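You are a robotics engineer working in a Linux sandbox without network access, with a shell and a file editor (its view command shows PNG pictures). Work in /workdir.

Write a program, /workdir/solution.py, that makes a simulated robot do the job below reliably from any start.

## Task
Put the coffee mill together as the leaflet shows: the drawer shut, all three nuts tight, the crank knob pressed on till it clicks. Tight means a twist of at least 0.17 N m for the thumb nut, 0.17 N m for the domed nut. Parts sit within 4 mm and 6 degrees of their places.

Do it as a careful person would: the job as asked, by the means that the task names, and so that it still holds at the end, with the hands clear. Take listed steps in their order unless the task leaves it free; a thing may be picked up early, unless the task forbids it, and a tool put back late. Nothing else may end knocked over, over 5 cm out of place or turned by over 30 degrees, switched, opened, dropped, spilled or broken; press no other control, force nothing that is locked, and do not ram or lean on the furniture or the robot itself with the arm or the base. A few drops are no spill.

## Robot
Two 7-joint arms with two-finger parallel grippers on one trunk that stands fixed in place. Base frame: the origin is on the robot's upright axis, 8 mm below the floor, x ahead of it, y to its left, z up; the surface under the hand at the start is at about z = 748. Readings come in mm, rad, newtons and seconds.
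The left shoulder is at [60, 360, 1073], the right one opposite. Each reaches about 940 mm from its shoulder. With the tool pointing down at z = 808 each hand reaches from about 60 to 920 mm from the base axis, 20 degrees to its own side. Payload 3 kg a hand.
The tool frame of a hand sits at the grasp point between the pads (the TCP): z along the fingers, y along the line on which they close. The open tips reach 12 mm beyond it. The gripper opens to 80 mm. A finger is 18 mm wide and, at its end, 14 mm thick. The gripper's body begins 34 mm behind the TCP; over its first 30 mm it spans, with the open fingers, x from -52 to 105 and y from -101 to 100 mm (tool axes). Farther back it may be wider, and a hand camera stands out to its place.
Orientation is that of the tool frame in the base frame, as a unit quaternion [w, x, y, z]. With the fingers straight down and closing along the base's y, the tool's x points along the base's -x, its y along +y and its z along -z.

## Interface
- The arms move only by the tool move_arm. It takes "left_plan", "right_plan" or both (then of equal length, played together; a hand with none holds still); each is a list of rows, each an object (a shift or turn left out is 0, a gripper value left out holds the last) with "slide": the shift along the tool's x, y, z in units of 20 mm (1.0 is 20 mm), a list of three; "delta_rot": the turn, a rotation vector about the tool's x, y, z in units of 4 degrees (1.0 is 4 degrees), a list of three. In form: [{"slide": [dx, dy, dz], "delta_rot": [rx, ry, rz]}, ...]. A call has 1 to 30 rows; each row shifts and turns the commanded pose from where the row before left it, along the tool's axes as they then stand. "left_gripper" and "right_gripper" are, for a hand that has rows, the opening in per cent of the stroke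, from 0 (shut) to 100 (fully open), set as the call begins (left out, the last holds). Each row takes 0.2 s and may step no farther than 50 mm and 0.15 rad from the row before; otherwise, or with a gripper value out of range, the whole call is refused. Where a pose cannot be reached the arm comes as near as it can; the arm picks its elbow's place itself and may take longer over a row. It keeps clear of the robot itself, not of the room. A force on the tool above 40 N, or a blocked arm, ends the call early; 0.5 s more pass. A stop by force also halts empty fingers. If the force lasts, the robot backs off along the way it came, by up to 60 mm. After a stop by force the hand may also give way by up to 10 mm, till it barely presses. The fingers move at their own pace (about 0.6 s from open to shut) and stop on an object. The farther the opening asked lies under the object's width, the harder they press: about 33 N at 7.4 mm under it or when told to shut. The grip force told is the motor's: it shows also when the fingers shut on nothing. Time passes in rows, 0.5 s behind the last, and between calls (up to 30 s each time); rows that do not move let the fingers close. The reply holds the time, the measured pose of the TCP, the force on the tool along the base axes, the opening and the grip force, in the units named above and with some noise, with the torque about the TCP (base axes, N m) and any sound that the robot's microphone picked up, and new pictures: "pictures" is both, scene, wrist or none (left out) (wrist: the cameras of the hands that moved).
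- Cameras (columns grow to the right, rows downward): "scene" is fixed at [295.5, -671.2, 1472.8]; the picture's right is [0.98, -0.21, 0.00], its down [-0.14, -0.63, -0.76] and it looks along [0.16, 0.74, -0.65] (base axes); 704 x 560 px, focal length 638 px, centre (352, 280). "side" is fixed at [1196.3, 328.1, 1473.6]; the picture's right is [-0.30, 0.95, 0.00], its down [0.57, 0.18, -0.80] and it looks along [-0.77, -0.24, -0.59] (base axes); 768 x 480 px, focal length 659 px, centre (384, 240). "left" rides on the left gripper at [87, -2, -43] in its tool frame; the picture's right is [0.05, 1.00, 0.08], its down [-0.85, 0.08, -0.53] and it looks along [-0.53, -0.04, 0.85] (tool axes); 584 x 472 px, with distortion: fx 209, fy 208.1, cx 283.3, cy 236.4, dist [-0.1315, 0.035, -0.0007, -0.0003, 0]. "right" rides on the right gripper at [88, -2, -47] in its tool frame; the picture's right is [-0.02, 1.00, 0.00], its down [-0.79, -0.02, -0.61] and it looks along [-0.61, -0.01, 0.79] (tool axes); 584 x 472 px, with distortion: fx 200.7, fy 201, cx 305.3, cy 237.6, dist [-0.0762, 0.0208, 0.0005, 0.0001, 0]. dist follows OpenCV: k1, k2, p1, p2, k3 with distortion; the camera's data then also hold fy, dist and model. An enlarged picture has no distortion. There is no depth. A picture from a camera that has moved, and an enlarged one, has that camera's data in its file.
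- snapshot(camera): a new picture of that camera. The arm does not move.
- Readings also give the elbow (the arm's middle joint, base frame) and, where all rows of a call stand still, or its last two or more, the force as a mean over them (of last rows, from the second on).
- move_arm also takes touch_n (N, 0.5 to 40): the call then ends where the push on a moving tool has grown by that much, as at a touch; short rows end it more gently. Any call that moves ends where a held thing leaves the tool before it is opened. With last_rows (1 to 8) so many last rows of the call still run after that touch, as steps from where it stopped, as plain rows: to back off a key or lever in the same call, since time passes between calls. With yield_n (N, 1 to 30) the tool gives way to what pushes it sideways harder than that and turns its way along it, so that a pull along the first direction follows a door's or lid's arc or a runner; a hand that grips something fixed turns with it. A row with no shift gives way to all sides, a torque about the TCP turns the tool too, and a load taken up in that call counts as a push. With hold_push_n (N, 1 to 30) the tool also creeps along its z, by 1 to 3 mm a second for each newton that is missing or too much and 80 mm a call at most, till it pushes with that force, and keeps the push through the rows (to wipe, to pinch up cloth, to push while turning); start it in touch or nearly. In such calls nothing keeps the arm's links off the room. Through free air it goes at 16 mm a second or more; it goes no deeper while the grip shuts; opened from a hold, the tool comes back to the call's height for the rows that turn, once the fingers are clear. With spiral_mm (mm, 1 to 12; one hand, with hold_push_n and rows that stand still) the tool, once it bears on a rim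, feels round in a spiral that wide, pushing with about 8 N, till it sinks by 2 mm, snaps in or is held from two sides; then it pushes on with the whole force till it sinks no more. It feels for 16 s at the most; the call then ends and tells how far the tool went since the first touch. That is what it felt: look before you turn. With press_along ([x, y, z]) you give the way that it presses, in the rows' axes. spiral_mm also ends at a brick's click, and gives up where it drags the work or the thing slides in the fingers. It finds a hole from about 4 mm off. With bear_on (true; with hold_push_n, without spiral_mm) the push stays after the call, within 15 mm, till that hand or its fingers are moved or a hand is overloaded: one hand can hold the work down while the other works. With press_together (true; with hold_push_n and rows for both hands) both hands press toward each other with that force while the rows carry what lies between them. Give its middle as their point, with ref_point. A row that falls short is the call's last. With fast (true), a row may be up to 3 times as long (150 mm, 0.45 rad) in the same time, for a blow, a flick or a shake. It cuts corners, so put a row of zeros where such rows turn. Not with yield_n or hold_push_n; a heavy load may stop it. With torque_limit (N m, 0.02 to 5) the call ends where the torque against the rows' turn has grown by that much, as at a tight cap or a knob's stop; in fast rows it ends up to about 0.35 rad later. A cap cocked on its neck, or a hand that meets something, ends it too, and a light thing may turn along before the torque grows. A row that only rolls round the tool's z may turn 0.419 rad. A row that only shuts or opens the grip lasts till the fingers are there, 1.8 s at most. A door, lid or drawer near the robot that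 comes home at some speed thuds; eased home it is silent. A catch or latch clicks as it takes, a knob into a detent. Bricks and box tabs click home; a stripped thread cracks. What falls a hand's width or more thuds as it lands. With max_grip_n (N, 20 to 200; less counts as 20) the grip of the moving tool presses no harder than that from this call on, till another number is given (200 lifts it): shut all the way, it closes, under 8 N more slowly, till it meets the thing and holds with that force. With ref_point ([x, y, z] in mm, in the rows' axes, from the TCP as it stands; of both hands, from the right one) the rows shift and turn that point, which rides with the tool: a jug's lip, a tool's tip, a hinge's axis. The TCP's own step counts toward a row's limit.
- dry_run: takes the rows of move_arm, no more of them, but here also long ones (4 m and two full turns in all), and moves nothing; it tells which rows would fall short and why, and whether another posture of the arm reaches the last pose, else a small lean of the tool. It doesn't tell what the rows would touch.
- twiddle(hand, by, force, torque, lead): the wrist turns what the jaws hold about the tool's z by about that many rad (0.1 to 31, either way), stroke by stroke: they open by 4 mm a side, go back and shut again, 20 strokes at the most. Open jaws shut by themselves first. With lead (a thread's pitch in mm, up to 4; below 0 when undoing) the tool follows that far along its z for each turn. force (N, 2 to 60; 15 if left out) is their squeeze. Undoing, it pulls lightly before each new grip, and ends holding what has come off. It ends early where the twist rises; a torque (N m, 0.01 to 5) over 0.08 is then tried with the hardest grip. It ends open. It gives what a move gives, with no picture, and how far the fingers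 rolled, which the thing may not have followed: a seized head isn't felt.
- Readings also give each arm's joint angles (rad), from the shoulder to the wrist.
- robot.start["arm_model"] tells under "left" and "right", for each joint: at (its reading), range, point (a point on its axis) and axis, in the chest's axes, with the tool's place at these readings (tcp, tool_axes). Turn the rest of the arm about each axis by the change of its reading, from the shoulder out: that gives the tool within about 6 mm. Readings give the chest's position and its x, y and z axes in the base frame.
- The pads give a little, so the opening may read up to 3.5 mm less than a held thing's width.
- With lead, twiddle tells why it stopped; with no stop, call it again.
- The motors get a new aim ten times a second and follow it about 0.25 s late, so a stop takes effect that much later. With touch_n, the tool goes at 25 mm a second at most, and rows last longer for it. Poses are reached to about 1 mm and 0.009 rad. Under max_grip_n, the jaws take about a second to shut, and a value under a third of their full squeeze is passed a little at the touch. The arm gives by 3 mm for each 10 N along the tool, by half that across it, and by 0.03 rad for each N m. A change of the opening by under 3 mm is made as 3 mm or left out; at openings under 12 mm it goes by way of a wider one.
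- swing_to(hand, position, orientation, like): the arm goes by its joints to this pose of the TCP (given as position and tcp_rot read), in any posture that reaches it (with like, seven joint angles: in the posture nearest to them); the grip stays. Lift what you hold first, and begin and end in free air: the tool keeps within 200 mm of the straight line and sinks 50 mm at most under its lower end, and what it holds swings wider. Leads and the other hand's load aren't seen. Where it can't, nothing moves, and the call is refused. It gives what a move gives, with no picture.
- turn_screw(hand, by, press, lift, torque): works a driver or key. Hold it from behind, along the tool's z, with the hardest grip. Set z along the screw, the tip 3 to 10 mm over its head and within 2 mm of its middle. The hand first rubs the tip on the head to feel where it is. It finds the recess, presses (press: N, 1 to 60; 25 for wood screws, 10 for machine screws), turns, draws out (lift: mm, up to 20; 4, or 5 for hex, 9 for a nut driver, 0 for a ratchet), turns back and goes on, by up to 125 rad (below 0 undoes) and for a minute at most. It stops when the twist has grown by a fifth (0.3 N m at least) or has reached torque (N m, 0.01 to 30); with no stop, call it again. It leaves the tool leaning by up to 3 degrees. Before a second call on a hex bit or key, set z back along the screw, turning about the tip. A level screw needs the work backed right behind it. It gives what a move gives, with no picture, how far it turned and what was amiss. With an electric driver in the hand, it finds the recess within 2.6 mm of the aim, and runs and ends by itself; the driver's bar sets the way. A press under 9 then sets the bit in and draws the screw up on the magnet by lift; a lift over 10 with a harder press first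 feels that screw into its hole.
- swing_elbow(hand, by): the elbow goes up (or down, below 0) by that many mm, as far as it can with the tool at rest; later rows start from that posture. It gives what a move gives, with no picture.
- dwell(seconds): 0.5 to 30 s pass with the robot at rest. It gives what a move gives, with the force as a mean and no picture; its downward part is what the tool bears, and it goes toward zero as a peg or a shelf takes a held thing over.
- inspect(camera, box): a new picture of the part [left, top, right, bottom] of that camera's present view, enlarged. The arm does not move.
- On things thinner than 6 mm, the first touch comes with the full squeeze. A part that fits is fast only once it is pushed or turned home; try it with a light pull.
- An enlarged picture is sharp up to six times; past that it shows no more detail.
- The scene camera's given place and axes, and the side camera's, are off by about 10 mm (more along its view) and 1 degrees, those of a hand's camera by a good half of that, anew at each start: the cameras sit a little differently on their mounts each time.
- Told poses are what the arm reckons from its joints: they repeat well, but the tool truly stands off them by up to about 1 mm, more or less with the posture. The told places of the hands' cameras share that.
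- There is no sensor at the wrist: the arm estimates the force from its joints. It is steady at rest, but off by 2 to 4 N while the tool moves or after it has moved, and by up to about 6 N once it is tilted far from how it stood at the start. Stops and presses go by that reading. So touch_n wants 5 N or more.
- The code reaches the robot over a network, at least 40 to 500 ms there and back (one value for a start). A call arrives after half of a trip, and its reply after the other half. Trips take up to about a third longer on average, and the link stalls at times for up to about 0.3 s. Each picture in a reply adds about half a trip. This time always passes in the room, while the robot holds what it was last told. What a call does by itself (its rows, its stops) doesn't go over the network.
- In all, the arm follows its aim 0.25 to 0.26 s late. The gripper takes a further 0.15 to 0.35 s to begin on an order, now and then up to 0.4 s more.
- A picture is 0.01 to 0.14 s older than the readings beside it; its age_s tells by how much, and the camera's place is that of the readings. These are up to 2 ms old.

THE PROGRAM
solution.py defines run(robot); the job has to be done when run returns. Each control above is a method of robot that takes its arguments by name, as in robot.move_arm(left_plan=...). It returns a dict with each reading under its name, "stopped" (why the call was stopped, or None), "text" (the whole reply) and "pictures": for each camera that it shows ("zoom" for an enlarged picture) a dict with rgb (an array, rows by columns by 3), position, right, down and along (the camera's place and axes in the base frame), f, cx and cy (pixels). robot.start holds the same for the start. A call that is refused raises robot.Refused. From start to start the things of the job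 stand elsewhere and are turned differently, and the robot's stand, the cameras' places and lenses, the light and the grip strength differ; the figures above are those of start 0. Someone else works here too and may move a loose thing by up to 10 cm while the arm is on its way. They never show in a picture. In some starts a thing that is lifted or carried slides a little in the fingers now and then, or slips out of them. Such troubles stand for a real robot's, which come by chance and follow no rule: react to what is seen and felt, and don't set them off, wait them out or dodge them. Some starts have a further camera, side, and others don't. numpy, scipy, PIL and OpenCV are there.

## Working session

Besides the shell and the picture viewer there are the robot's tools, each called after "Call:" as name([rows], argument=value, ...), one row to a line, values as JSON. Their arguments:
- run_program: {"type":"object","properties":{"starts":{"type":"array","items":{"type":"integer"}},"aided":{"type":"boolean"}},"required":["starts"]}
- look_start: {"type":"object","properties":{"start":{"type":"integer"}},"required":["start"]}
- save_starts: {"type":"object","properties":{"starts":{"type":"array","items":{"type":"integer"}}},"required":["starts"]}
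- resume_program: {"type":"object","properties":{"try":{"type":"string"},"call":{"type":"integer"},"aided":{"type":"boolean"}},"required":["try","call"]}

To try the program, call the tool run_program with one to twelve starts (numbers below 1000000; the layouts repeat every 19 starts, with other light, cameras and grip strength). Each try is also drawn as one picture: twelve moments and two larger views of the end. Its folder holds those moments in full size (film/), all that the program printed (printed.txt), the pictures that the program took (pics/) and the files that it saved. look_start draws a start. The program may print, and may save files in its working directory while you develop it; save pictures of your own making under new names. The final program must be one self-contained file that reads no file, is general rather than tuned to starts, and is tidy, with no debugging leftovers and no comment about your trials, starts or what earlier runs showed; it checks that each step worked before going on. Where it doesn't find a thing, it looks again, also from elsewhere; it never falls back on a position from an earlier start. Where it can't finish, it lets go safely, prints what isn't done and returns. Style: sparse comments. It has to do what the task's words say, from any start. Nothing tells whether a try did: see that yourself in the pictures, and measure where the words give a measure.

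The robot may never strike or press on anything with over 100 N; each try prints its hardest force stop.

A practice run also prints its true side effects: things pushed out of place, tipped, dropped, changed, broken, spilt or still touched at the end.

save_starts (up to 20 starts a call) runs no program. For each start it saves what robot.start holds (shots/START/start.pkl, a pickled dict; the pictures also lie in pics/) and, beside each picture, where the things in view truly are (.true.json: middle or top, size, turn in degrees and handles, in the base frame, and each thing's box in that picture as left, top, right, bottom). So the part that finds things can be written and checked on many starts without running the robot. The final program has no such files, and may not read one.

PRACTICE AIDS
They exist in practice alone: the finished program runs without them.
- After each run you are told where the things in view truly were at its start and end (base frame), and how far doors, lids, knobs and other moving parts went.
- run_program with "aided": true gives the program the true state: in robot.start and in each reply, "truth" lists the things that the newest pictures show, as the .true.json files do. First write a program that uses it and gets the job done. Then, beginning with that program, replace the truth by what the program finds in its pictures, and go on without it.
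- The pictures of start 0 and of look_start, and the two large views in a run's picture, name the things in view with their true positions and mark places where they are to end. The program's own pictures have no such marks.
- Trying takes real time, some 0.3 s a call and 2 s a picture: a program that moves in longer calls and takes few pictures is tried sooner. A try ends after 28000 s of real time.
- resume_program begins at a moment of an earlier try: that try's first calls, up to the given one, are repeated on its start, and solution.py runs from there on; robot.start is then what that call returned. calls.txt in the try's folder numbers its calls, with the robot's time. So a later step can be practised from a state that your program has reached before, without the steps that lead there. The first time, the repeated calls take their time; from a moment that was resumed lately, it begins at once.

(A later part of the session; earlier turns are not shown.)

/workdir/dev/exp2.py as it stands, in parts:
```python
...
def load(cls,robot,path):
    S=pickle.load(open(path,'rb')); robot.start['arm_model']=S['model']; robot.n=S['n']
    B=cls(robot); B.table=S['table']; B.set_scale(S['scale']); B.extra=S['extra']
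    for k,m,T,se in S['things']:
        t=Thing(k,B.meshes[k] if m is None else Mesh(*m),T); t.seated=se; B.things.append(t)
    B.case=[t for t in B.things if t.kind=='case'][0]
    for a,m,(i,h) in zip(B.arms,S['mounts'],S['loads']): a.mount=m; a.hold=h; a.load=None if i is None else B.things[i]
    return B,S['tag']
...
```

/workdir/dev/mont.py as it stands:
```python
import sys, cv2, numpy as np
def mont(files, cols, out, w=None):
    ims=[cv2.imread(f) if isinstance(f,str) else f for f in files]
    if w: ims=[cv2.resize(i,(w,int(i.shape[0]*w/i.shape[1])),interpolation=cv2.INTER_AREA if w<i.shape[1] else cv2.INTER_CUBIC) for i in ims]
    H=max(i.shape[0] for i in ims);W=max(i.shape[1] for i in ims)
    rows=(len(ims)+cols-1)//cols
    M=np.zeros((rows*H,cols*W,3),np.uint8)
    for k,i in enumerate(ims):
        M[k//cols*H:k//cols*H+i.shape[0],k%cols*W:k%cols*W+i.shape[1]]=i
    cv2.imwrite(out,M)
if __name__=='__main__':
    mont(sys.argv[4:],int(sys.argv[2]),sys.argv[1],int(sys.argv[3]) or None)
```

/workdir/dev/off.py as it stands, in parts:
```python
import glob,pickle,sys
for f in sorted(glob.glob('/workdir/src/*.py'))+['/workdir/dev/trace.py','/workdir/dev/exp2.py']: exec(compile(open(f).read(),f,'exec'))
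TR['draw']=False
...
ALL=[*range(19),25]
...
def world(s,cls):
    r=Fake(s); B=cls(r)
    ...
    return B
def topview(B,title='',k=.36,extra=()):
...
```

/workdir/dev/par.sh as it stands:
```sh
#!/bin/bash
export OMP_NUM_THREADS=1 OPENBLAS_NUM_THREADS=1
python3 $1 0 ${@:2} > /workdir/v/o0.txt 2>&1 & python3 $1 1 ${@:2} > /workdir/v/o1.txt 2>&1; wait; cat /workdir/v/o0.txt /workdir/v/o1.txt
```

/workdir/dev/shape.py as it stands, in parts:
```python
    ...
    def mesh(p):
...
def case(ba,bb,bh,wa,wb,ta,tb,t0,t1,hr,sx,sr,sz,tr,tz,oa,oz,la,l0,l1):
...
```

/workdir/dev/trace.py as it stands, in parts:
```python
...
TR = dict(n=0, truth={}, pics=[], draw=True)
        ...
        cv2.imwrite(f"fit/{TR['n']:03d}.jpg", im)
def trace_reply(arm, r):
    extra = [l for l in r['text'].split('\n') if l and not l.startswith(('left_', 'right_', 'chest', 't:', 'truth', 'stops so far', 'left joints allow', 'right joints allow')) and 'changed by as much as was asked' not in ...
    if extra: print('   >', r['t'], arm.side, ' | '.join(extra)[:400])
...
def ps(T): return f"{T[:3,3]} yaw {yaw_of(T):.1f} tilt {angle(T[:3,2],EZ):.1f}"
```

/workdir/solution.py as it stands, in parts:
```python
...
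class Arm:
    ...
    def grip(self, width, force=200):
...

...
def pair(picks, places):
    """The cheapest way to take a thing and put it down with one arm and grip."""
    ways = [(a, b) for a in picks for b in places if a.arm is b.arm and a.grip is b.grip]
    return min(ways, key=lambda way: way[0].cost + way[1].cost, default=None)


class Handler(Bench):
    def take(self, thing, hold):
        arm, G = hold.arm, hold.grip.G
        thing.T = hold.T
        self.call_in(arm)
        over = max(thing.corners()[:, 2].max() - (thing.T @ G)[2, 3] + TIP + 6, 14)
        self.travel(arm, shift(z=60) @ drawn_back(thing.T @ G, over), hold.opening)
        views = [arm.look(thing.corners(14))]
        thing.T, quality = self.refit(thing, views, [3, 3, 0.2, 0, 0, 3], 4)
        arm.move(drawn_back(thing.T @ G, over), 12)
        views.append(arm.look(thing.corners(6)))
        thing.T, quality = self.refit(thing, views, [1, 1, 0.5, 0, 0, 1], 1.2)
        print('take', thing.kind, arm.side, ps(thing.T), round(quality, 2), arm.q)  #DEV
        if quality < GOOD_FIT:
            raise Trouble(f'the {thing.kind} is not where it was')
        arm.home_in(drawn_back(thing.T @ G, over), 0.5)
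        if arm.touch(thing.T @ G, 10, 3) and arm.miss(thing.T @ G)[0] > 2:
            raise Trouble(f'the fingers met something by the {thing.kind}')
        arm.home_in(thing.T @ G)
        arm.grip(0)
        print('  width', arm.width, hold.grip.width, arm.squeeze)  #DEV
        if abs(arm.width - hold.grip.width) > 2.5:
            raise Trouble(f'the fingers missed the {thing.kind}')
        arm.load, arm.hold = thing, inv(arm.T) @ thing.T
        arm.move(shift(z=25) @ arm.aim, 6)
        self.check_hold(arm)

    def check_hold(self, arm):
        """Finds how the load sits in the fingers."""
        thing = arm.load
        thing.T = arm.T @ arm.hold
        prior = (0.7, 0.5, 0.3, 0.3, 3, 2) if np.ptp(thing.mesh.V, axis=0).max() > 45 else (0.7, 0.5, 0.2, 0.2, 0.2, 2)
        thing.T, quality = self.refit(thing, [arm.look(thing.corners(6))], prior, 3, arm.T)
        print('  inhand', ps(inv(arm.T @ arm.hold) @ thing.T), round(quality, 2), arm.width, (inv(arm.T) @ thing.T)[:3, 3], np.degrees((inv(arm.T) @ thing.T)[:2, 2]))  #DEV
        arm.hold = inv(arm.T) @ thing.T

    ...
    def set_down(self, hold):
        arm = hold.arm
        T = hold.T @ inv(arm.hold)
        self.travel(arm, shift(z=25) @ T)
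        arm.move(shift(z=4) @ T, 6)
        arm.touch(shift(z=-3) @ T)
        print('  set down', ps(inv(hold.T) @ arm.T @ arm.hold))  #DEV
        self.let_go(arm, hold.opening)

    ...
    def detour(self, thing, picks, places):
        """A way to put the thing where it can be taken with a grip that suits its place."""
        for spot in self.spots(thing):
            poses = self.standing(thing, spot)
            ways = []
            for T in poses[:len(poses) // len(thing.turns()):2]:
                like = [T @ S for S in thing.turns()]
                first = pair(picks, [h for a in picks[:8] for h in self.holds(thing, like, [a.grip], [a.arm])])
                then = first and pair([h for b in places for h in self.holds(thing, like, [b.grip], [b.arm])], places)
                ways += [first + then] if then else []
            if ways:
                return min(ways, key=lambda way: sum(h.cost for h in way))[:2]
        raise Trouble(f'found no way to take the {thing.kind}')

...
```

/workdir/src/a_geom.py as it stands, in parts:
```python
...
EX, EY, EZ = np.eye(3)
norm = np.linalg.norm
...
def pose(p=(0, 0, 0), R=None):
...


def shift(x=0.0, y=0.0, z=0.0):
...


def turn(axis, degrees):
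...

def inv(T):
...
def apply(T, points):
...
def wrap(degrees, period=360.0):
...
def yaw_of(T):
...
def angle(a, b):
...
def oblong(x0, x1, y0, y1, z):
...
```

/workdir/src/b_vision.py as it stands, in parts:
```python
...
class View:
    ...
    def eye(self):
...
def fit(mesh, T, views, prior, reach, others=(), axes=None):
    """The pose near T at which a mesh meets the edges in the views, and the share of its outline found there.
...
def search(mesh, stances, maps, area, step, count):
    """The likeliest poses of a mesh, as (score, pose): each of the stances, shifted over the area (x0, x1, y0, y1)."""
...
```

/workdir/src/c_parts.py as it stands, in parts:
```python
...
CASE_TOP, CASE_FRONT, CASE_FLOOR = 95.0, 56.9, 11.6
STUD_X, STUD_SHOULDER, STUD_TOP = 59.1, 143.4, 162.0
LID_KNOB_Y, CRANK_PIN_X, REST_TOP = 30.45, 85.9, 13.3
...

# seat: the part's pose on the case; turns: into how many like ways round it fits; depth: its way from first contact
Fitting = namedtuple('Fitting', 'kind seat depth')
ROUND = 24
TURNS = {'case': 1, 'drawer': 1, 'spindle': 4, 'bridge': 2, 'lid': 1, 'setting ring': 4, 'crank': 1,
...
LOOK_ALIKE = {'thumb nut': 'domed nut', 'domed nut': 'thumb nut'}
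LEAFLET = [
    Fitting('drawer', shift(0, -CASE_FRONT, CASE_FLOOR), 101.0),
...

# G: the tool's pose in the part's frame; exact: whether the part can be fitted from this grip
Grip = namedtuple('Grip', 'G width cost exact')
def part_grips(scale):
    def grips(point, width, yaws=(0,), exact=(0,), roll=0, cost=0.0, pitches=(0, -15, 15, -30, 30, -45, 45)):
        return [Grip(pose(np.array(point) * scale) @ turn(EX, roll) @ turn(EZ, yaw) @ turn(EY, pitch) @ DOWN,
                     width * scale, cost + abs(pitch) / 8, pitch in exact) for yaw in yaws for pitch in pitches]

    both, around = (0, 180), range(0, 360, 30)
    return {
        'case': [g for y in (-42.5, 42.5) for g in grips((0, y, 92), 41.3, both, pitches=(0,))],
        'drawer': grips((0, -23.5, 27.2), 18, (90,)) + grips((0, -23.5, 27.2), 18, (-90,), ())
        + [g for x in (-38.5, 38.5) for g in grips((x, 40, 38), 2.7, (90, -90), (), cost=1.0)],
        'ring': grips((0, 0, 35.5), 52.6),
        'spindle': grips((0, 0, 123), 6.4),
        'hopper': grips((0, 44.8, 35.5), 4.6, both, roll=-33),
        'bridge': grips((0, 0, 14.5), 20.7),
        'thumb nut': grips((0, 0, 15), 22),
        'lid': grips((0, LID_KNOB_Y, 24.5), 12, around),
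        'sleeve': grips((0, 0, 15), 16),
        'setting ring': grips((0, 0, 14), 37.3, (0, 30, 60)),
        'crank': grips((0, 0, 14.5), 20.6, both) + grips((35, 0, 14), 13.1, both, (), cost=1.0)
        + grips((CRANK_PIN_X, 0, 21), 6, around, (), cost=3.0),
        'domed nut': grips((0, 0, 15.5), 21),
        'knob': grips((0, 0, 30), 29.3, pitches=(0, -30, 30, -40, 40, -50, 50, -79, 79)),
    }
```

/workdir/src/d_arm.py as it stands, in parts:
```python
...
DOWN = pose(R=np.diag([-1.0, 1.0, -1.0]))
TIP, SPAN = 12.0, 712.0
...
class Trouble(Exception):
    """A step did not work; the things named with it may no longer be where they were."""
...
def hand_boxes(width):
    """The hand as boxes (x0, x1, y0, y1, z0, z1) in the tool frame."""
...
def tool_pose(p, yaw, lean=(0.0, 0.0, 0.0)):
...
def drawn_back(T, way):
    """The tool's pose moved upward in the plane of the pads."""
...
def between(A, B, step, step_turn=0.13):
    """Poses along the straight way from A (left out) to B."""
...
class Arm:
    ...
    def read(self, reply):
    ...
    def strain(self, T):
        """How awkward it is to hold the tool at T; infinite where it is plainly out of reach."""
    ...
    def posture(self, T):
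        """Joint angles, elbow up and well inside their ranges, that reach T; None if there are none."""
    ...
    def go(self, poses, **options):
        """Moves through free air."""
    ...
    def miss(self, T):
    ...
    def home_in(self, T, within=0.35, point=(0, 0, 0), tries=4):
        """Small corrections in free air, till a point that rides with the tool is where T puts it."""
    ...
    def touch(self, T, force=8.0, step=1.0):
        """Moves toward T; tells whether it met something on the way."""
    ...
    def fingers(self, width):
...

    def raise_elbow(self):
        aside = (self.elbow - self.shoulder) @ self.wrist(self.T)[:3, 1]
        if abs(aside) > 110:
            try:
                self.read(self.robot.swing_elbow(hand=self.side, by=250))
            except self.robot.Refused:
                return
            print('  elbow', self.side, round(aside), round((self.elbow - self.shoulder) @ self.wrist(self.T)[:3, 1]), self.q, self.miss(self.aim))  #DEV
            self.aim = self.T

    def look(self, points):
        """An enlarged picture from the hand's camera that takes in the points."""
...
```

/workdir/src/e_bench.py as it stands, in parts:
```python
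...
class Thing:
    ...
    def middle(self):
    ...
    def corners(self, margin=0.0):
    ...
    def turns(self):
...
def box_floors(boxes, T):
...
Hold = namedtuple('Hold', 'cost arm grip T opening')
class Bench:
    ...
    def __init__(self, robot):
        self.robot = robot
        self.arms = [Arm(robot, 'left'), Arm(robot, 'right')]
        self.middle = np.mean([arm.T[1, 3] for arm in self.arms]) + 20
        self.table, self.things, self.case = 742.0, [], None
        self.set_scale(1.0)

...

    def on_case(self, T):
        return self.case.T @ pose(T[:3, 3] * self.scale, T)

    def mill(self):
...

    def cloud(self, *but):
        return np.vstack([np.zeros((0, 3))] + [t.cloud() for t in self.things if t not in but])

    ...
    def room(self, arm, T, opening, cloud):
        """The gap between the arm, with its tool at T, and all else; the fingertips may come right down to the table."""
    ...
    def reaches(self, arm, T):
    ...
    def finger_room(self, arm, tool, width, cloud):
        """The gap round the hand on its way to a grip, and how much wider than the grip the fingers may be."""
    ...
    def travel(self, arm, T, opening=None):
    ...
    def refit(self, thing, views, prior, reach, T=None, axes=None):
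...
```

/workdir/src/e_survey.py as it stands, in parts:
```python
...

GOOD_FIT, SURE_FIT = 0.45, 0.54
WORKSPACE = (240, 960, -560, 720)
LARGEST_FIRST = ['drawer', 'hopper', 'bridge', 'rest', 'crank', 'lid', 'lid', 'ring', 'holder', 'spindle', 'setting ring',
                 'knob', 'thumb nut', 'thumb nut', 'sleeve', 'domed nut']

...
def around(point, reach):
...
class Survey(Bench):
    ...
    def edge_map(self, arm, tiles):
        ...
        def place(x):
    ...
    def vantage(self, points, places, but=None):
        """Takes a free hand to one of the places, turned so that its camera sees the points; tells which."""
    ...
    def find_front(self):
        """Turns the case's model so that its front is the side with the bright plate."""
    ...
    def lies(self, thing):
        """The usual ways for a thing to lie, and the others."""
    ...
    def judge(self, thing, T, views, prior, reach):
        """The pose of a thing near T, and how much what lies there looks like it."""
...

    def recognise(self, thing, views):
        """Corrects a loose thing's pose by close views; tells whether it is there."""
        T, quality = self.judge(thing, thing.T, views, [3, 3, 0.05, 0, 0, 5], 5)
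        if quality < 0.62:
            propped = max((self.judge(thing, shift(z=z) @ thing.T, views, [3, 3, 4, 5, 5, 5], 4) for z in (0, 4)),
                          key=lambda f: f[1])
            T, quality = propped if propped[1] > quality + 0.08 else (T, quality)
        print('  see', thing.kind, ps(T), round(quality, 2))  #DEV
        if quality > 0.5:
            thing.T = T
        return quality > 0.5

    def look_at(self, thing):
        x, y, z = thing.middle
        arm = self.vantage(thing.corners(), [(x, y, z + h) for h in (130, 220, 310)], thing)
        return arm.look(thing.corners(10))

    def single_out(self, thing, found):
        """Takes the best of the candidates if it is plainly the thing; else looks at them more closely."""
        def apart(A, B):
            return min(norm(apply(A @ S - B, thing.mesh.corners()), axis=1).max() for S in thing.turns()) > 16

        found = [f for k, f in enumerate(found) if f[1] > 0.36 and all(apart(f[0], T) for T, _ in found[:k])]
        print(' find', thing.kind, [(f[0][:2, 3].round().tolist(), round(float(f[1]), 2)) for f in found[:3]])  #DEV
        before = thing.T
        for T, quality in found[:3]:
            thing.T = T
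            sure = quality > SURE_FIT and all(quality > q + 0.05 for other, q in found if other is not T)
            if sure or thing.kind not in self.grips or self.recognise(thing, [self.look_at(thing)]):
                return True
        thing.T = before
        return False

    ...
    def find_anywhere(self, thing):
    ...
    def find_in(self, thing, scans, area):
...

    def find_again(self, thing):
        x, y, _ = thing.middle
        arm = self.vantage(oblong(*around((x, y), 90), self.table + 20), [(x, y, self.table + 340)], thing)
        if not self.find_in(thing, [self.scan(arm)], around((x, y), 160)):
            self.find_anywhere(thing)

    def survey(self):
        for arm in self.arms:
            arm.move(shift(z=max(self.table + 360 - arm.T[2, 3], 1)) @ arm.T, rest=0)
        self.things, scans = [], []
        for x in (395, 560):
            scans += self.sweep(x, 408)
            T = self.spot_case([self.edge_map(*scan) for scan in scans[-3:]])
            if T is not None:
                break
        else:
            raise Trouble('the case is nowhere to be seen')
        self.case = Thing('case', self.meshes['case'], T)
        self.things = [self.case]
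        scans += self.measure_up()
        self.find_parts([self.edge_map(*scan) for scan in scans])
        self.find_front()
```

```bash
cd /workdir && python3 - <<'EOF'
p='src/e_survey.py'; s=open(p).read()
s=s.replace("""'knob', 'thumb nut', 'thumb nut', 'sleeve', 'domed nut']""","""'knob', 'sleeve', 'domed nut', 'thumb nut', 'thumb nut']""")
a=s.index('    def recognise('); b=s.index('    def look_at(')
s=s[:a]+'''    def recognise(self, thing, views):
        """Corrects a loose thing's pose by close views; tells whether it is there."""
        level, propped = [3, 3, 0.05, 0, 0, 5], [3, 3, 4, 5, 5, 5]
        T, quality = self.judge(thing, thing.T, views, level, 5)
        if quality < 0.66:
            reverse = pose(thing.middle) @ turn(EZ, 180) @ pose(-thing.middle) @ thing.T
            best = max((self.judge(thing, start, views, prior, 4) for start, prior in
                        ((reverse, level), (thing.T, propped), (shift(z=4) @ thing.T, propped))), key=lambda f: f[1])
            print('    else', ps(best[0]), round(best[1], 2))  #DEV
            T, quality = best if best[1] > quality + 0.08 else (T, quality)
        rival = 0.0
        if thing.kind in LOOK_ALIKE:
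            own, rival = (fit(self.meshes[kind], T, views, level, 3)[1] for kind in (thing.kind, LOOK_ALIKE[thing.kind]))
            rival -= own
        print('  see', thing.kind, ps(T), round(quality, 2), round(rival, 2))  #DEV
        if quality < 0.5 or rival > 0:
            return False
        thing.T = T
        return True

'''+s[b:]
s=s.replace('''        for T, quality in found[:3]:
            thing.T = T
            sure = quality > SURE_FIT and all(quality > q + 0.05 for other, q in found if other is not T)
            if sure or thing.kind not in self.grips or self.recognise(thing, [self.look_at(thing)]):''','''        for T, quality in found[:4]:
            thing.T = T
            rivals = [q for _, q in found if q > quality - 0.05]
            wanted = LARGEST_FIRST.count(thing.kind) - sum(t.kind == thing.kind and t is not thing for t in self.things)
            sure = quality > SURE_FIT and len(rivals) <= wanted and thing.kind != 'domed nut'
            if sure or thing.kind not in self.grips or self.recognise(thing, [self.look_at(thing)]):''')
s=s.replace('''        self.find_front()
''','''        self.find_front()
        self.ground = cv2.convexHull(np.float32(self.cloud()[:, :2]))
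''')
s=s.replace('''    def find_again(self, thing):
        x, y, _ = thing.middle
        arm = self.vantage(oblong(*around((x, y), 90), self.table + 20), [(x, y, self.table + 340)], thing)
        if not self.find_in(thing, [self.scan(arm)], around((x, y), 160)):
            self.find_anywhere(thing)
''','''    def find_again(self, thing):
        x, y, _ = thing.middle
        arm = self.vantage(oblong(*around((x, y), 90), self.table + 20), [(x, y, self.table + 360)], thing)
        scan, area = self.scan(arm), around((x, y), 160)
        if thing is self.case:
            stances = [pose((0, 0, thing.T[2, 3]), thing.T) @ turn(EZ, yaw) for yaw in range(-88, 89, 4)]
            for _, T in search(self.mill_mesh(), stances, [self.edge_map(*scan)], area, 4, 1):
                self.shift_mill(T)
            self.sight_mill([arm.look(thing.corners(30))], 6)
        elif not self.find_in(thing, [scan], area):
            self.find_anywhere(thing)

    def sight_mill(self, views, reach=2.0):
        """Corrects the pose of the mill as a whole by what the views show of it."""
        T, quality = fit(self.mill_mesh(), self.case.T, views, [reach, reach, 0.5, 0, 0, reach / 2], reach)
        print('  mill', ps(inv(self.case.T) @ T), round(quality, 2))  #DEV
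        if quality < MILL_FIT:
            raise Trouble('the mill is not where it was', self.case)
        self.shift_mill(T)
''')
s=s.replace("GOOD_FIT, SURE_FIT = 0.45, 0.54","MILL_FIT, GOOD_FIT, SURE_FIT = 0.36, 0.45, 0.54")
open(p,'w').write(s)

p='src/e_bench.py'; s=open(p).read()
s=s.replace('''        self.table, self.things, self.case = 742.0, [], None
''','''        self.table, self.things = 742.0, []
        self.case = self.site = self.ground = None
''')
s=s.replace('''    def on_case(self, T):
        return self.case.T @ pose(T[:3, 3] * self.scale, T)
''','''    def sized(self, T):
        return pose(T[:3, 3] * self.scale, T)

    def on_case(self, T):
        return self.case.T @ self.sized(T)

    def part(self, kind):
        return next(t for t in self.things if t.kind == kind)

    def loose(self):
        return [t for t in self.things if t.kind in self.grips and t not in self.mill()]
''')
s=s.replace('''    def cloud(self, *but):
        return np.vstack([np''','''    def mill_mesh(self):
        return sum((t.mesh.moved(inv(self.case.T) @ t.T) for t in self.mill()[1:]), self.case.mesh)

    def shift_mill(self, T):
        move = T @ inv(self.case.T)
        for thing in self.mill():
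            thing.T = move @ thing.T

    def cloud(self, *but):
        return np.vstack([np''')
open(p,'w').write(s)

p='src/c_parts.py'; s=open(p).read()
s=s.replace("""pitches=(0, -15, 15, -30, 30, -45, 45)):""","""pitches=(0, -15, 15, -26, 26, -36, 36, -45, 45)):""")
s=s.replace("""'knob': grips((0, 0, 30), 29.3, pitches=(0, -30, 30, -40, 40, -50, 50, -79, 79)),""","""'knob': grips((0, 0, 31), 29.3, pitches=(0, -20, 20)) + grips((2.5, 0, 31.5), 29.3, exact=(42,), pitches=(42,))
        + grips((3, 0, 29.5), 29.3, exact=(), pitches=(79,)) + grips((-3, 0, 29.5), 29.3, exact=(), pitches=(-79,)),""")
s=s.replace("""'sleeve': grips((0, 0, 15), 16),""","""'sleeve': grips((0, 0, 14.2), 16),""").replace("""grips((0, 0, 14), 37.3, (0, 30, 60))""","""grips((0, 0, 13.6), 37.3, (0, 30, 60))""")
a=s.index("# seat: the part's pose"); b=s.index("ROUND = 24")
s=s[:a]+s[b:]
a=s.index("LEAFLET = ["); b=s.index("# G: the tool's pose")
s=s[:a]+'''
# seat: the part's pose on the case; depth: its way in from the first contact; release: how far short of the seat the
# hand lets it go; slack: how far short it may come to rest; play: how far it may be turned while feeling for its way in
Fitting = namedtuple('Fitting', 'kind seat depth release slack play host', defaults=(0.0, 2.2, 0.0, None))
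LEAFLET = [
    Fitting('drawer', shift(0, -CASE_FRONT, CASE_FLOOR), 101.0, release=42.0, slack=50.0),
    Fitting('ring', shift(z=74.5), 20.5),
    Fitting('spindle', shift(z=54.2), 52.0),
    Fitting('hopper', shift(z=CASE_TOP), 10.4),
    Fitting('bridge', shift(z=STUD_SHOULDER), 50.5, release=8.0, play=1.0, host='spindle'),
    Fitting('thumb nut', shift(STUD_X, 0, 150.8), 11.7, slack=8.8),
    Fitting('thumb nut', shift(-STUD_X, 0, 150.8), 11.7, slack=8.8),
    Fitting('lid', shift(z=136.4), 14.0, play=1.5),
    Fitting('lid', shift(z=136.4) @ turn(EZ, 180), 14.0, play=1.5),
    Fitting('sleeve', shift(z=150.8), 43.2, host='spindle'),
    Fitting('setting ring', shift(z=164.8), 29.2, play=7.0, host='spindle'),
    Fitting('crank', shift(z=172.2), 21.8, play=7.0, host='spindle'),
    Fitting('domed nut', shift(z=182.8), 11.2, slack=8.8, host='spindle'),
    Fitting('knob', shift(CRANK_PIN_X, 0, 178.6), 18.3, slack=12.0, host='crank'),
]

'''+s[b:]
open(p,'w').write(s)
EOF
cat > src/f_hands.py <<'EOF'


# ---------------------------------------------------------------- taking and putting down

def pair(picks, places):
    """The cheapest way to take a thing and put it down with one arm and grip."""
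    ways = [(a, b) for b in places for a in picks if a.arm is b.arm and a.grip is b.grip]
    return min(ways, key=lambda way: way[0].cost + way[1].cost, default=None)


def cheapest(holds, count=None):
    return sorted(holds, key=lambda hold: hold.cost)[:count]


def short_of(fitting, way):
    """The part's pose on the case when it has that far still to go."""
    return pose(way * (-EY if fitting.kind == 'drawer' else EZ)) @ fitting.seat


class Handler(Survey):
    def take(self, thing, hold, lift=25.0):
        arm, G = hold.arm, hold.grip.G
        if arm.load is thing:
            return
        print('take', thing.kind, arm.side, round(hold.cost, 1), 'lean', round(angle(-(hold.T @ G)[:3, 2], EZ)), 'open', round(hold.opening - hold.grip.width), now())  #DEV
        thing.T, views = hold.T, []
        over = max(thing.cloud()[:, 2].max() - (thing.T @ G)[2, 3] + TIP + 6, 14)
        self.travel(arm, shift(z=60) @ drawn_back(thing.T @ G, over), hold.opening)
        for margin in (14, 6):
            views.append(arm.look(thing.corners(margin)))
            if not self.recognise(thing, views[-1:]):
                raise Trouble(f'the {thing.kind} is not where it was', thing)
            if norm(apply(thing.T - hold.T, thing.mesh.corners()), axis=1).max() > 12:
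                raise Trouble(f'the {thing.kind} lies otherwise than it seemed to')
            thing.T = self.refit(thing, views, [1, 1, 0.5 * (len(views) - 1), 0, 0, 1], 1.2)[0]
            arm.move(drawn_back(thing.T @ G, over), 12)
        T = thing.T @ G
        if arm.touch(T, 10, 3) and arm.miss(T)[0] > 2:
            raise Trouble(f'the fingers met something by the {thing.kind}', thing)
        arm.home_in(T, tries=2)
        arm.fingers(0)
        print('  width', arm.width, round(hold.grip.width, 1), arm.squeeze, 'z', round(thing.cloud()[:, 2].min() - self.table, 1))  #DEV
        if abs(arm.width - hold.grip.width) > 2.5 or arm.width < 0.5:
            raise Trouble(f'the fingers missed the {thing.kind}', thing)
        arm.load, arm.grip, arm.hold, arm.bias = thing, hold.grip, inv(arm.T) @ thing.T, np.eye(4)
        if np.ptp(thing.mesh.V, axis=0).max() < 45:
            self.gauge_hold(arm)
        arm.move(shift(z=lift) @ arm.aim, 6)

    def fit_load(self, arm, view, slip=np.eye(4)):
        return self.refit(arm.load, [view], (0.8, 0.5, 0.6, 0.3, 3, 2), 3, arm.T @ slip @ arm.hold @ inv(arm.bias), arm.T)

    def gauge_hold(self, arm):
        """Finds what one view of a small load is off by, while the table still bears it."""
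        thing = arm.load
        view = arm.look(thing.corners(6))
        thing.T = self.refit(thing, [view], [1, 1, 0, 0, 0, 2], 2)[0]
        arm.hold = inv(arm.T) @ thing.T
        arm.bias = inv(self.fit_load(arm, view)[0]) @ thing.T
        print('  bias', ps(arm.bias))  #DEV

    def check_hold(self, arm):
        """Finds how the load sits in the fingers."""
        thing = arm.load
        thing.T = arm.T @ arm.hold
        view = arm.look(thing.corners(6))
        T, quality = self.fit_load(arm, view)
        if quality < SURE_FIT:
            slips = [shift(z=z) @ turn(EY, pitch) for z in (0, 4) for pitch in (-24, -10, 0, 10, 24)]
            best = max((self.fit_load(arm, view, slip) for slip in slips), key=lambda f: f[1])
            T, quality = best if best[1] > quality + 0.05 else (T, quality)
        print('  inhand', ps(inv(thing.T) @ T @ arm.bias), round(quality, 2), arm.width, 'vs grip', ps(inv(arm.T) @ T @ arm.bias @ arm.grip.G))  #DEV
        if quality < MILL_FIT or not arm.holds_load():
            raise Trouble(f'the {thing.kind} has slipped', thing)
        thing.T = T @ arm.bias
        arm.hold = inv(arm.T) @ thing.T

    def let_go(self, arm, opening):
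        arm.load.T, arm.load = arm.T @ arm.hold, None
        arm.fingers(opening)
        arm.aim = arm.T
        arm.move(drawn_back(arm.T, 35), 8)

    def set_down(self, hold):
        arm, thing = hold.arm, hold.arm.load
        T = hold.T @ inv(arm.hold)
        arm.touch(shift(z=4) @ T, step=4) or arm.touch(shift(z=-2.5) @ T)
        height = arm.T[2, 3] - T[2, 3]
        print('  set down', ps(inv(hold.T) @ arm.T @ arm.hold))  #DEV
        if height > 5:
            raise Trouble(f'something lies where the {thing.kind} was to go')
        self.let_go(arm, hold.opening)
        thing.T = hold.T

    def carry(self, thing, pick, place):
        print('carry', thing.kind, 'to', ps(place.T))  #DEV
        self.take(thing, pick)
        self.travel(place.arm, shift(z=25) @ place.T @ inv(place.arm.hold))
        self.check_hold(place.arm)
        place.arm.move(shift(z=18) @ place.T @ inv(place.arm.hold))
        self.set_down(place)

    def claimed(self, site, points, margin):
        """Which points are in the way of the case as it goes to the site, and which in the drawer's way there."""
        def within(T, a, y0, y1):
            x, y, _ = apply(inv(T), points).T / self.scale
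            return (np.abs(x) < a + margin) & (y > y0 - margin) & (y < y1 + margin)

        swept = np.zeros(len(points), bool)
        if norm(apply(site - self.case.T, self.case.mesh.corners()), axis=1).max() > 12:
            for T in between(self.case.T, site, 30, 0.3):
                swept |= within(T, 74, -66, 66)
        before = within(site, 47, -208, 0) | within(site, 122, -320, -60) & (points[:, 2] > self.table + 62)
        return swept, before & (not self.part('drawer').seated)

    def grown(self, site, count=None):
        """Points on the mill as it will stand at the site with so many of its parts, and on all that stays."""
        parts = [apply(site @ self.sized(f.seat), self.meshes[f.kind].cloud()) for f in LEAFLET[:count]]
        return np.vstack([apply(site, self.case.mesh.cloud()), *parts, self.cloud(*self.mill(), *self.loose())])

    def picks(self, thing):
        held = [Hold(0.0, arm, arm.grip, thing.T, 0.0) for arm in self.arms if arm.load is thing]
        return held or cheapest(self.holds(thing, thing.T))

    def places(self, thing, fitting, site, cloud=None):
        """The holds from which the thing can be fitted."""
        exact = [grip for grip in self.grips[thing.kind] if grip.exact]
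        goal, entry = (site @ self.sized(short_of(fitting, way)) for way in (fitting.release, fitting.depth + 10))
        for hold in self.holds(thing, goal, exact, cloud=cloud):
            if self.reaches(hold.arm, entry @ inv(goal) @ hold.T @ hold.grip.G):
                yield hold

    def spots(self, thing, *teams):
        """Free places on the table that an arm of each team reaches, the handiest first."""
        cloud = np.vstack([self.cloud(thing), self.grown(self.site)])
        grid = np.mgrid[WORKSPACE[0]:WORKSPACE[1]:12, WORKSPACE[2]:WORKSPACE[3]:12].reshape(2, -1).T.astype(float)
        size = np.ptp(thing.mesh.V, axis=0).max() * 0.6
        free = cKDTree(cloud[:, :2]).query(grid)[0] - size
        tall = cKDTree(cloud[cloud[:, 2] > self.table + 55, :2]).query(grid)[0]
        cost = 40 / np.clip(free, 1, 40) + 300 / np.clip(tall, 1, 150) + norm(grid - thing.middle[:2], axis=1) / 400
        for arms in teams:
            cost += np.min([((norm(grid - arm.shoulder[:2], axis=1) - 550) / 190) ** 8 for arm in arms], 0)
        usable = (free > 8) & ~np.any(self.claimed(self.site, np.c_[grid, 0 * free], size + 12), 0)
        found = []
        for p in grid[usable][np.argsort(cost[usable])]:
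            if cv2.pointPolygonTest(self.ground, p, True) > size - 15 and all(norm(p - other) > 70 for other in found):
                found.append(p)
        return found[:10]

    def detour(self, thing, picks, places):
        """A way to put the thing where it can be taken with a grip that suits its place."""
        later = np.vstack([self.cloud(thing, *self.mill()), self.grown(self.site)])
        lie = self.lies(thing)[0][-1 if thing.kind == 'knob' else 0]
        yaws = range(0, 360 if thing.kind == 'knob' else 360 // len(thing.turns()), 30)
        picks, places = ([h for arm in self.arms for h in cheapest((h for h in holds if h.arm is arm), 4)]
                         for holds in (picks, places))
        for spot in self.spots(thing, {h.arm for h in picks}, {h.arm for h in places}) if picks and places else []:
            ways = []
            for T in (shift(*spot) @ turn(EZ, yaw) @ lie for yaw in yaws):
                then = pair([h for b in places for h in self.holds(thing, T, [b.grip], [b.arm], later)], places)
                first = then and pair(picks, [h for a in picks for h in self.holds(thing, T, [a.grip], [a.arm])])
                ways += [first + then] if first else []
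            if ways:
                return min(ways, key=lambda way: sum(h.cost for h in way))[:2]
        raise Trouble(f'found no way to take the {thing.kind}')

    def put_aside(self, thing, picks):
        fitting = next(f for f in LEAFLET if f.kind == thing.kind)
        places = self.places(thing, fitting, self.site, self.grown(self.site, LEAFLET.index(fitting)))
        self.carry(thing, *self.detour(thing, picks, list(places)))

    def uncover(self, thing):
        """Clears away what lies on the thing or keeps the fingers from it; gives the ways to take it."""
        picks, tree = self.picks(thing), cKDTree(thing.cloud()[:, :2])
        others = [(tree.query(t.cloud()[:, :2])[0], t) for t in self.loose() if t is not thing and t.kind != 'spindle']
        for gaps, other in sorted(others, key=lambda o: o[0].min()) if not any(arm.load for arm in self.arms) else []:
            lies_on = (gaps < 2.5).mean() > 0.05 and other.middle[2] > thing.middle[2]
            if lies_on or not picks and gaps.min() < 40:
                self.put_aside(other, self.picks(other))
                picks = self.picks(thing)
        return picks

    def fetch(self, thing, fitting):
        """Takes the thing with a grip from which it can be fitted."""
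        for _ in range(3):
            picks, places = self.uncover(thing), list(self.places(thing, fitting, self.case.T))
            way = pair(picks, places)
            if way:
                self.take(thing, way[0])
                return way[1]
            self.carry(thing, *self.detour(thing, picks, places))
        raise Trouble(f'found no way to take the {thing.kind}')
EOF
cat > src/g_site.py <<'EOF'


# ---------------------------------------------------------------- making room

def pushing(way):
    """The tool's pose on the case as its shut fingers push the drawer, with that far still to go."""
    return shift(0, -CASE_FRONT - 27.6 - way, CASE_FLOOR + 23.8) @ turn(EZ, -90) @ turn(EY, 39) @ DOWN @ shift(-7, 0, -11)


class Planner(Handler):
    def pushers(self, site, cloud):
        """The arms that can push the drawer shut."""
        tools = [shift(z=z) @ site @ self.sized(pushing(way)) for way, z in ((56, 40), (56, 0), (0, 0))]
        arms = [arm for arm in self.arms if all(arm.strain(T) < np.inf and self.reaches(arm, T)
                                                and self.room(arm, T, 0, cloud) > 6 for T in tools)]
        return sorted(arms, key=lambda arm: arm.strain(tools[1]) + arm.miss(tools[0])[0] / 300)

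    def post(self, site, bearing, out=0.0):
        """The tool's pose where its shut fingers stand in the crank's way."""
        return pose(site[:3, 3]) @ turn(EZ, bearing) @ self.sized(shift(88 + out, 0, 184)) @ turn(EY, 45) @ DOWN @ turn(EZ, 180)

    def teams(self, site, crank_yaw):
        """Ways for one arm to turn the domed nut while the other stops the crank, as (cost, arm, the other's bearing)."""
        nut = apply(site, [0, 0, 200 * self.scale])
        for arm in self.arms:
            other = self.other(arm)
            for aside in (0, -15, 15, -30, 30, -45):
                bearing = other.bearing(nut) + 180 + aside * other.sign
                tools = [(arm, tool_pose(nut + z * EZ, bearing + yaw)) for z, yaw in ((0, -45), (0, 45), (90, 0))]
                tools += [(other, self.post(site, bearing, out)) for out in (0, 70)]
                cost = sum(a.strain(T) for a, T in tools) / 3 + abs(aside + 10) / 20
                if cost < np.inf and abs(wrap(bearing - crank_yaw)) > 25 and all(a.posture(T) is not None for a, T in tools):
                    yield cost, arm, bearing

    def suits(self, site):
        return (self.pushers(site, self.cloud(*self.mill(), *self.loose())) and any(self.teams(site, yaw_of(site)))
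                and all(any(self.places(self.part(f.kind), f, site, self.grown(site, k))) for k, f in enumerate(LEAFLET))
                and (site is self.case.T or self.case_hold(site)))

    def case_hold(self, site):
        """The best hold in which the case can be slid to the site."""
        cloud = self.cloud(self.case, *(t for t in self.loose() if t.kind != 'spindle'))
        holds = []
        for hold in self.holds(self.case, self.case.T, cloud=cloud):
            tools = [T @ hold.grip.G for T in between(self.case.T, site, 30, 0.25)]
            cost = hold.cost + max(map(hold.arm.strain, tools))
            if cost < np.inf and all(self.room(hold.arm, T, hold.opening, cloud) > 14 and self.reaches(hold.arm, T) for T in tools):
                holds.append(hold._replace(cost=cost))
        return min(holds, key=lambda hold: hold.cost, default=None)

    def choose_site(self):
        """The pose of the case in which the mill can be built with the least shifting about."""
        things = [t for t in self.things if t is not self.case]
        clouds = [t.cloud()[::len(t.cloud()) // (600 if t.kind == 'leaflet' else 120) + 1] for t in things]
        points, owner = np.vstack(clouds), np.repeat(np.arange(len(things)), list(map(len, clouds)))
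        kinds = np.array([t.kind for t in things])
        bother = np.where([t in self.loose() and t.kind != 'spindle' for t in things], 1.0, 100.0)
        shoulders = np.array([arm.shoulder[:2] for arm in self.arms])
        in_reach = np.array([(norm(shoulders - t.middle[:2], axis=1) < 775) | (t not in self.loose()) for t in things])
        sites = []
        for x, y, yaw in np.mgrid[-160:161:20, -160:161:20, -165:166:15].reshape(3, -1).T:
            site = shift(x, y) @ self.case.T @ turn(EZ, yaw) if x or y or yaw else self.case.T
            spans = norm(shoulders - site[:2, 3], axis=1)
            swept, before = self.claimed(site, points, 10)
            moved = ~in_reach[:, spans < 750].any(1)
            moved[owner[swept | before & (kinds[owner] != 'drawer')]] = True
            cost = bother[moved].sum() + ((spans.min() - 540) / 170) ** 8
            cost += (site is not self.case.T) * (1.2 + np.hypot(x, y) / 150 + abs(yaw) / 150)
            if cost < 100 and (x == y == 0 or cv2.pointPolygonTest(self.ground, site[:2, 3], True) > 80):
                sites.append((cost, site))
        for cost, site in sorted(sites, key=lambda s: s[0]):
            if self.suits(site):
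                print('site', round(cost, 1), ps(site), 'from', ps(self.case.T))  #DEV
                return site
        raise Trouble('found no room to build the mill in')

    def make_room(self):
        """Puts aside what is in the way or could not be reached later, and slides the case to its site."""
        self.site = site = self.choose_site()
        hold = site is not self.case.T and self.case_hold(site)
        for thing in sorted(self.loose(), key=lambda t: -t.middle[2]):
            swept, before = self.claimed(site, thing.cloud(), 8)
            cloud = self.grown(site, max(k for k, f in enumerate(LEAFLET) if f.kind == thing.kind))
            if swept.any() or before.any() and thing.kind != 'drawer' or not any(self.holds(thing, thing.T, cloud=cloud)):
                self.put_aside(thing, self.uncover(thing))
        if hold:
            arm = hold.arm
            self.take(self.case, hold, 9)
            arm.go([shift(z=9) @ T @ inv(arm.hold) for T in between(self.case.T, site, 7, 0.06)])
            self.set_down(hold._replace(T=site))
            arm.move(shift(z=110) @ arm.aim, 15)
            self.sight_mill([arm.look(self.case.corners(20))], 6)
        self.site = self.case.T
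EOF
python3 - <<'EOF'
p='/workdir/src/d_arm.py'; s=open(p).read()
s=s.replace('''    def raise_elbow(self):''','''    def holds_load(self):
        return self.width > max(self.grip.width - 5, 0.4 * self.grip.width)

    def raise_elbow(self):''')
open(p,'w').write(s)
p='/workdir/dev/trace.py'; s=open(p).read()
s=s.replace("def trace_reply(arm, r):\n","def now(): return f\"t={TR.get('t',0):.0f} n={getattr(TR.get('robot'),'n',0)}\"\ndef trace_reply(arm, r):\n    TR['t'] = r['t']\n")
open(p,'w').write(s)
EOF
cat > dev/t_plan.py <<'EOF'
exec(open('/workdir/dev/off.py').read())
class P(Planner):
    def take(s,thing,hold,lift=0):
        s.log.append(f"{thing.kind[:3]}{hold.arm.side[0].upper()}{hold.cost:.0f}"); a=hold.arm; a.hold=inv(hold.grip.G)
    def carry(s,thing,pick,place):
        s.take(thing,pick); s.log[-1]='['+s.log[-1]+f'>{place.cost:.0f}]'; m=thing.middle; thing.T=place.T; s.ex.append((np.array([m,thing.middle]),(0,160,0)))
    def set_down(s,h): s.case.T=h.T
    def sight_mill(s,*a): pass
Arm.go=Arm.look=lambda *a,**k:None
for s in (eval(sys.argv[2]) if len(sys.argv)>2 else ALL)[int(sys.argv[1])::2]:
    B=world(s,P); B0=world(s,P); B.log=[]; B.ex=[]; t0=time.time(); t1=0
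    if s==13: [t for t in B.things if t.kind=='thumb nut'][1].T[:2,3]=453,-149
    B.ground=cv2.convexHull(np.float32(B.cloud()[:,:2]))
    try:
        B.make_room(); t1=time.time(); B.log.append('|')
        B.ex+=[(apply(B.site,oblong(-74,74,-66,66,0)),(255,0,255)),(apply(B.site,oblong(-47,47,-208,-66,0)),(255,0,255))]
        for f in LEAFLET:
            t=[t for t in B.loose() if t.kind==f.kind][0]; h=B.fetch(t,f); B.log[-1]+=f'>{h.cost:.0f}'; t.T=B.on_case(f.seat); t.seated=True
        c,a,b=min(B.teams(B.site,yaw_of(B.site)),key=lambda x:x[0]); B.log.append(f'team {c:.1f} {a.side} {b:.0f}')
    except Trouble as e: B.log.append('FAIL '+str(e))
    print(s,' '.join(B.log),round(t1-t0),round(time.time()-t1)); cv2.imwrite(f'/workdir/v/p{s:02d}.png',topview(B0,str(s),extra=B.ex))
EOF
dev/par.sh dev/t_plan.py | grep -v ^site; python3 dev/mont.py v/a.png 4 450 v/p??.png
```

```text
0 [craL1>1] | [draL1>1] draR1>3 rinL1>2 spiL1>1 hopR4>5 briR1>1 [thuR4>3] thuR1>1 thuR1>1 lidL2>2 lidR1>2 sleL1>2 [setL7>6] setL1>1 craL1>2 domR1>1 FAIL found no way to take the knob 6 17
2 FAIL found no way to take the knob -1799071918 1799071922
4 [sleL1>2] casL1 | draL4>2 rinL1>2 spiL1>1 hopL4>5 briL1>1 thuL1>1 [thuR1>1] thuL1>1 [lidR1>1] lidL1>1 lidL1>2 sleL1>2 setL2>1 craL5>2 [domL4>4] domL1>1 FAIL found no way to take the knob 6 14
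6 [sleR1>1] casL2 | draR2>2 rinL1>2 spiL1>1 hopL4>5 briR1>2 thuL1>1 [thuR5>3] thuR1>1 lidR1>2 lidR2>3 sleR1>2 [craL4>4] setL3>1 craL1>2 [domR7>3] domR1>1 FAIL found no way to take the knob 5 18
8 casR4 | draR1>2 rinL1>2 spiR1>1 hopL4>5 briR1>1 [thuR3>3] thuL1>1 thuR1>1 lidR1>1 [lidR8>5] lidR1>2 sleR1>2 setR3>1 craR1>2 domR1>1 FAIL found no way to take the knob 5 15
10 | draL2>2 [rinL4>3] rinL1>2 spiL1>1 hopL4>5 briL1>1 thuL4>1 thuL1>1 lidL3>1 lidL2>5 [sleL5>4] sleL1>2 [setR7>6] setL1>1 craL3>2 [domR1>1] domL1>1 FAIL found no way to take the knob 5 16
12 [hopL4>4] | draL3>2 rinL1>2 spiL1>1 hopL4>5 briL1>1 thuL1>1 thuR2>3 lidL1>1 lidL1>3 [sleR4>3] sleL1>2 setR1>1 craL1>2 domL1>1 FAIL found no way to take the knob 7 16
14 [craR1>1] casR3 | FAIL found no way to take the drawer 6 0
16 FAIL found no room to build the mill in -1799072037 1799072040
18 FAIL found no room to build the mill in -1799072040 1799072044
1 [hopL5>4] | draL1>3 rinL2>2 spiL1>1 hopL4>4 briR1>1 thuR1>1 thuL1>1 lidR1>3 lidL1>2 [sleL7>3] sleL1>2 setL1>1 [craR7>6] craL1>2 domR1>1 FAIL found no way to take the knob 7 16
3 casL1 | draL3>4 [rinL4>3] rinL1>2 spiL1>1 hopL4>5 briL1>1 thuL2>1 thuL1>1 lidL1>2 lidR2>3 sleL2>2 [setR6>3] setL1>1 [craR1>2] craL2>2 domL1>1 FAIL found no way to take the knob 5 16
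5 [craL9>3] FAIL found no way to take the knob -1799071938 1799071943
7 casL1 | draL4>2 rinL1>2 spiL1>1 hopL4>5 briR1>2 thuR1>2 thuL2>2 lidR1>2 lidR1>2 sleL1>2 setL1>1 [craR4>3] craR1>3 domL1>1 FAIL found no way to take the knob 4 14
9 casL1 | draR1>1 rinL1>2 spiL1>1 hopL4>5 briR1>1 thuR1>1 thuL1>1 lidR3>1 lidL2>1 sleR1>2 setL1>1 [craR4>4] craL1>2 domR1>1 FAIL found no way to take the knob 4 13
11 | draL1>2 rinL2>2 spiL1>1 hopL4>5 briR1>2 [thuL7>3] thuL1>1 thuL1>1 lidR1>2 lidR1>3 sleL1>2 setR2>1 [craR10>8] craR1>2 domR1>1 FAIL found no way to take the knob 5 14
13 casL5 | [draL2>2] draL1>2 [rinL4>3] rinL1>2 spiL1>1 hopL4>5 briL4>1 [thuL4>3] thuL1>1 [thuR1>1] thuL1>1 [lidR1>1] lidL1>1 [lidR4>3] lidL1>2 sleL1>2 setL1>1 craL1>2 domL1>1 FAIL found no way to take the knob 5 18
15 casL1 | FAIL found no way to take the drawer 6 0
17 [sleR2>1] | draL1>2 rinL1>2 spiL1>1 hopL4>5 briR1>1 thuR1>1 thuL1>1 lidL1>4 lidR1>4 sleR1>2 setR1>1 [craL6>6] craL1>2 domR1>1 FAIL found no way to take the knob 6 15
25 [sleR1>1] casL2 | draR2>2 rinL1>2 spiL1>1 hopL4>5 briR1>2 [thuR5>3] thuL1>1 thuL1>1 lidR1>2 lidR2>3 sleR1>2 [craL4>4] setL5>1 craL1>2 [domR6>3] domR1>1 FAIL found no way to take the knob 5 18
```

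```bash
cd /workdir && cat > dev/t.py <<'EOF'
exec(open('/workdir/dev/off.py').read())
B=world(0,Planner); k=B.part('knob'); print(ps(k.T))
for g in B.grips['knob']:
    tools=[k.T@S@g.G for S in k.turns()]; T=min(tools,key=lambda T:T[2,2]); a=B.arms[1]
    print(g.G[:3,3],round(angle(-T[:3,2],EZ)),'cam up',T[2,0].round(2),T[2,3]-B.table,a.strain(T),B.finger_room(a,T,g.width,B.cloud(k)),a.posture(T) is not None,box_floors(hand_boxes(40),T)-B.table)
print([(h.arm.side,h.cost) for h in B.places(k,LEAFLET[-1],B.case.T,B.grown(B.case.T,13))])
for s in (16,18):
    B=world(s,Planner); site=B.case.T
    print(s,B.pushers(site, B.cloud(*B.mill(), *B.loose())),list(B.teams(site,yaw_of(site))),[any(B.places(B.part(f.kind), f, site, B.grown(site, k))) for k, f in enumerate(LEAFLET)])
print(a.limits)
EOF
python3 dev/t.py
```

```text
[ 461.58 -286.46  758.85] yaw 43.5 tilt 78.9
[ 0.    0.   30.97] 79 cam up 0.98 16.188101747100063 inf (0.0, 7.0) True [  8.48   5.72   7.83   8.69   9.54   8.48   5.72   7.83   8.69   9.54   2.13   0.47  -1.56 -28.89  92.19  57.56 -23.47  -6.02]
[ 0.    0.   30.97] 59 cam up 0.86 16.188101747100063 inf (0.0, 7.0) True [  5.28   3.75  10.64  13.82  17.01   5.28   3.75  10.64  13.82  17.01  15.77  21.99  27.19 -10.6   95.76  73.9   19.92  54.32]
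[ 0.    0.   30.97] 59 cam up -0.86 16.188101747100063 inf (0.0, 7.0) True [  5.28   3.75  10.64  13.82  17.01   5.28   3.75  10.64  13.82  17.01  15.77  21.99  27.19  51.91 -58.37 -20.29  19.92  54.32]
[ 2.5   0.   31.47] 37 cam up -0.6 18.735149295347583 inf (0.0, 7.0) False [  5.84   5.85  17.03  22.33  27.62   5.84   5.85  17.03  22.33  27.62  33.32  47.31  59.7   59.53 -16.92  20.28  69.47 117.66]
[ 3.    0.   29.47] 0 cam up 0.0 18.840650410705052 inf (30.0, 14.0) False [  6.83   9.33  23.82  30.82  37.82   6.83   9.33  23.82  30.82  37.82  52.8   74.79  94.78  54.75  56.96  80.89 128.73 183.74]
[-3.    0.   29.47] 0 cam up -0.0 18.840650410705052 0.0029605337619477414 (30.0, 14.0) True [  6.83   9.33  23.82  30.82  37.82   6.83   9.33  23.82  30.82  37.82  52.8   74.79  94.78  54.88  56.65  80.7  128.73 183.74]
[('left', np.float64(1.0000234010851639)), ('right', np.float64(1.00019230940413)), ('left', np.float64(6.251025322469101)), ('right', np.float64(6.257210037204016))]
16 [<__main__.Arm object at 0x7fd78f2ae490>, <__main__.Arm object at 0x7fd78f2ae5d0>] [(np.float64(0.669105609859721), <__main__.Arm object at 0x7fd78f2ae490>, np.float64(239.11338587746977)), (np.float64(1.2139020829700116), <__main__.Arm object at 0x7fd78f2ae490>, np.float64(254.11338587746977)), (np.float64(3.5224490698306585), <__main__.Arm object at 0x7fd78f2ae5d0>, np.float64(147.36626991804883)), (np.float64(3.735103623727591), <__main__.Arm object at 0x7fd78f2ae5d0>, np.float64(132.36626991804883)), (np.float64(4.284887721355615), <__main__.Arm object at 0x7fd78f2ae5d0>, np.float64(117.36626991804883))] [True, True, True, True, True, True, True, True, True, True, True, True, True, True]
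18 [<__main__.Arm object at 0x7fd78f2ae850>, <__main__.Arm object at 0x7fd78f2ae710>] [(np.float64(0.8622917154202735), <__main__.Arm object at 0x7fd78f2ae710>, np.float64(227.4383372375935)), (np.float64(0.5657168846087421), <__main__.Arm object at 0x7fd78f2ae850>, np.float64(126.06751679731201)), (np.float64(1.1370315874165862), <__main__.Arm object at 0x7fd78f2ae850>, np.float64(111.06751679731201)), (np.float64(1.8086230240687315), <__main__.Arm object at 0x7fd78f2ae850>, np.float64(96.06751679731201))] [True, True, True, True, True, True, True, True, True, True, True, True, True, True]
[[-2.86  2.86]
 [-1.73  1.73]
 [-2.86  2.86]
 [ 0.1   3.04]
 [-2.86  2.86]
 [-0.58  3.12]
 [-3.65  2.08]]
```

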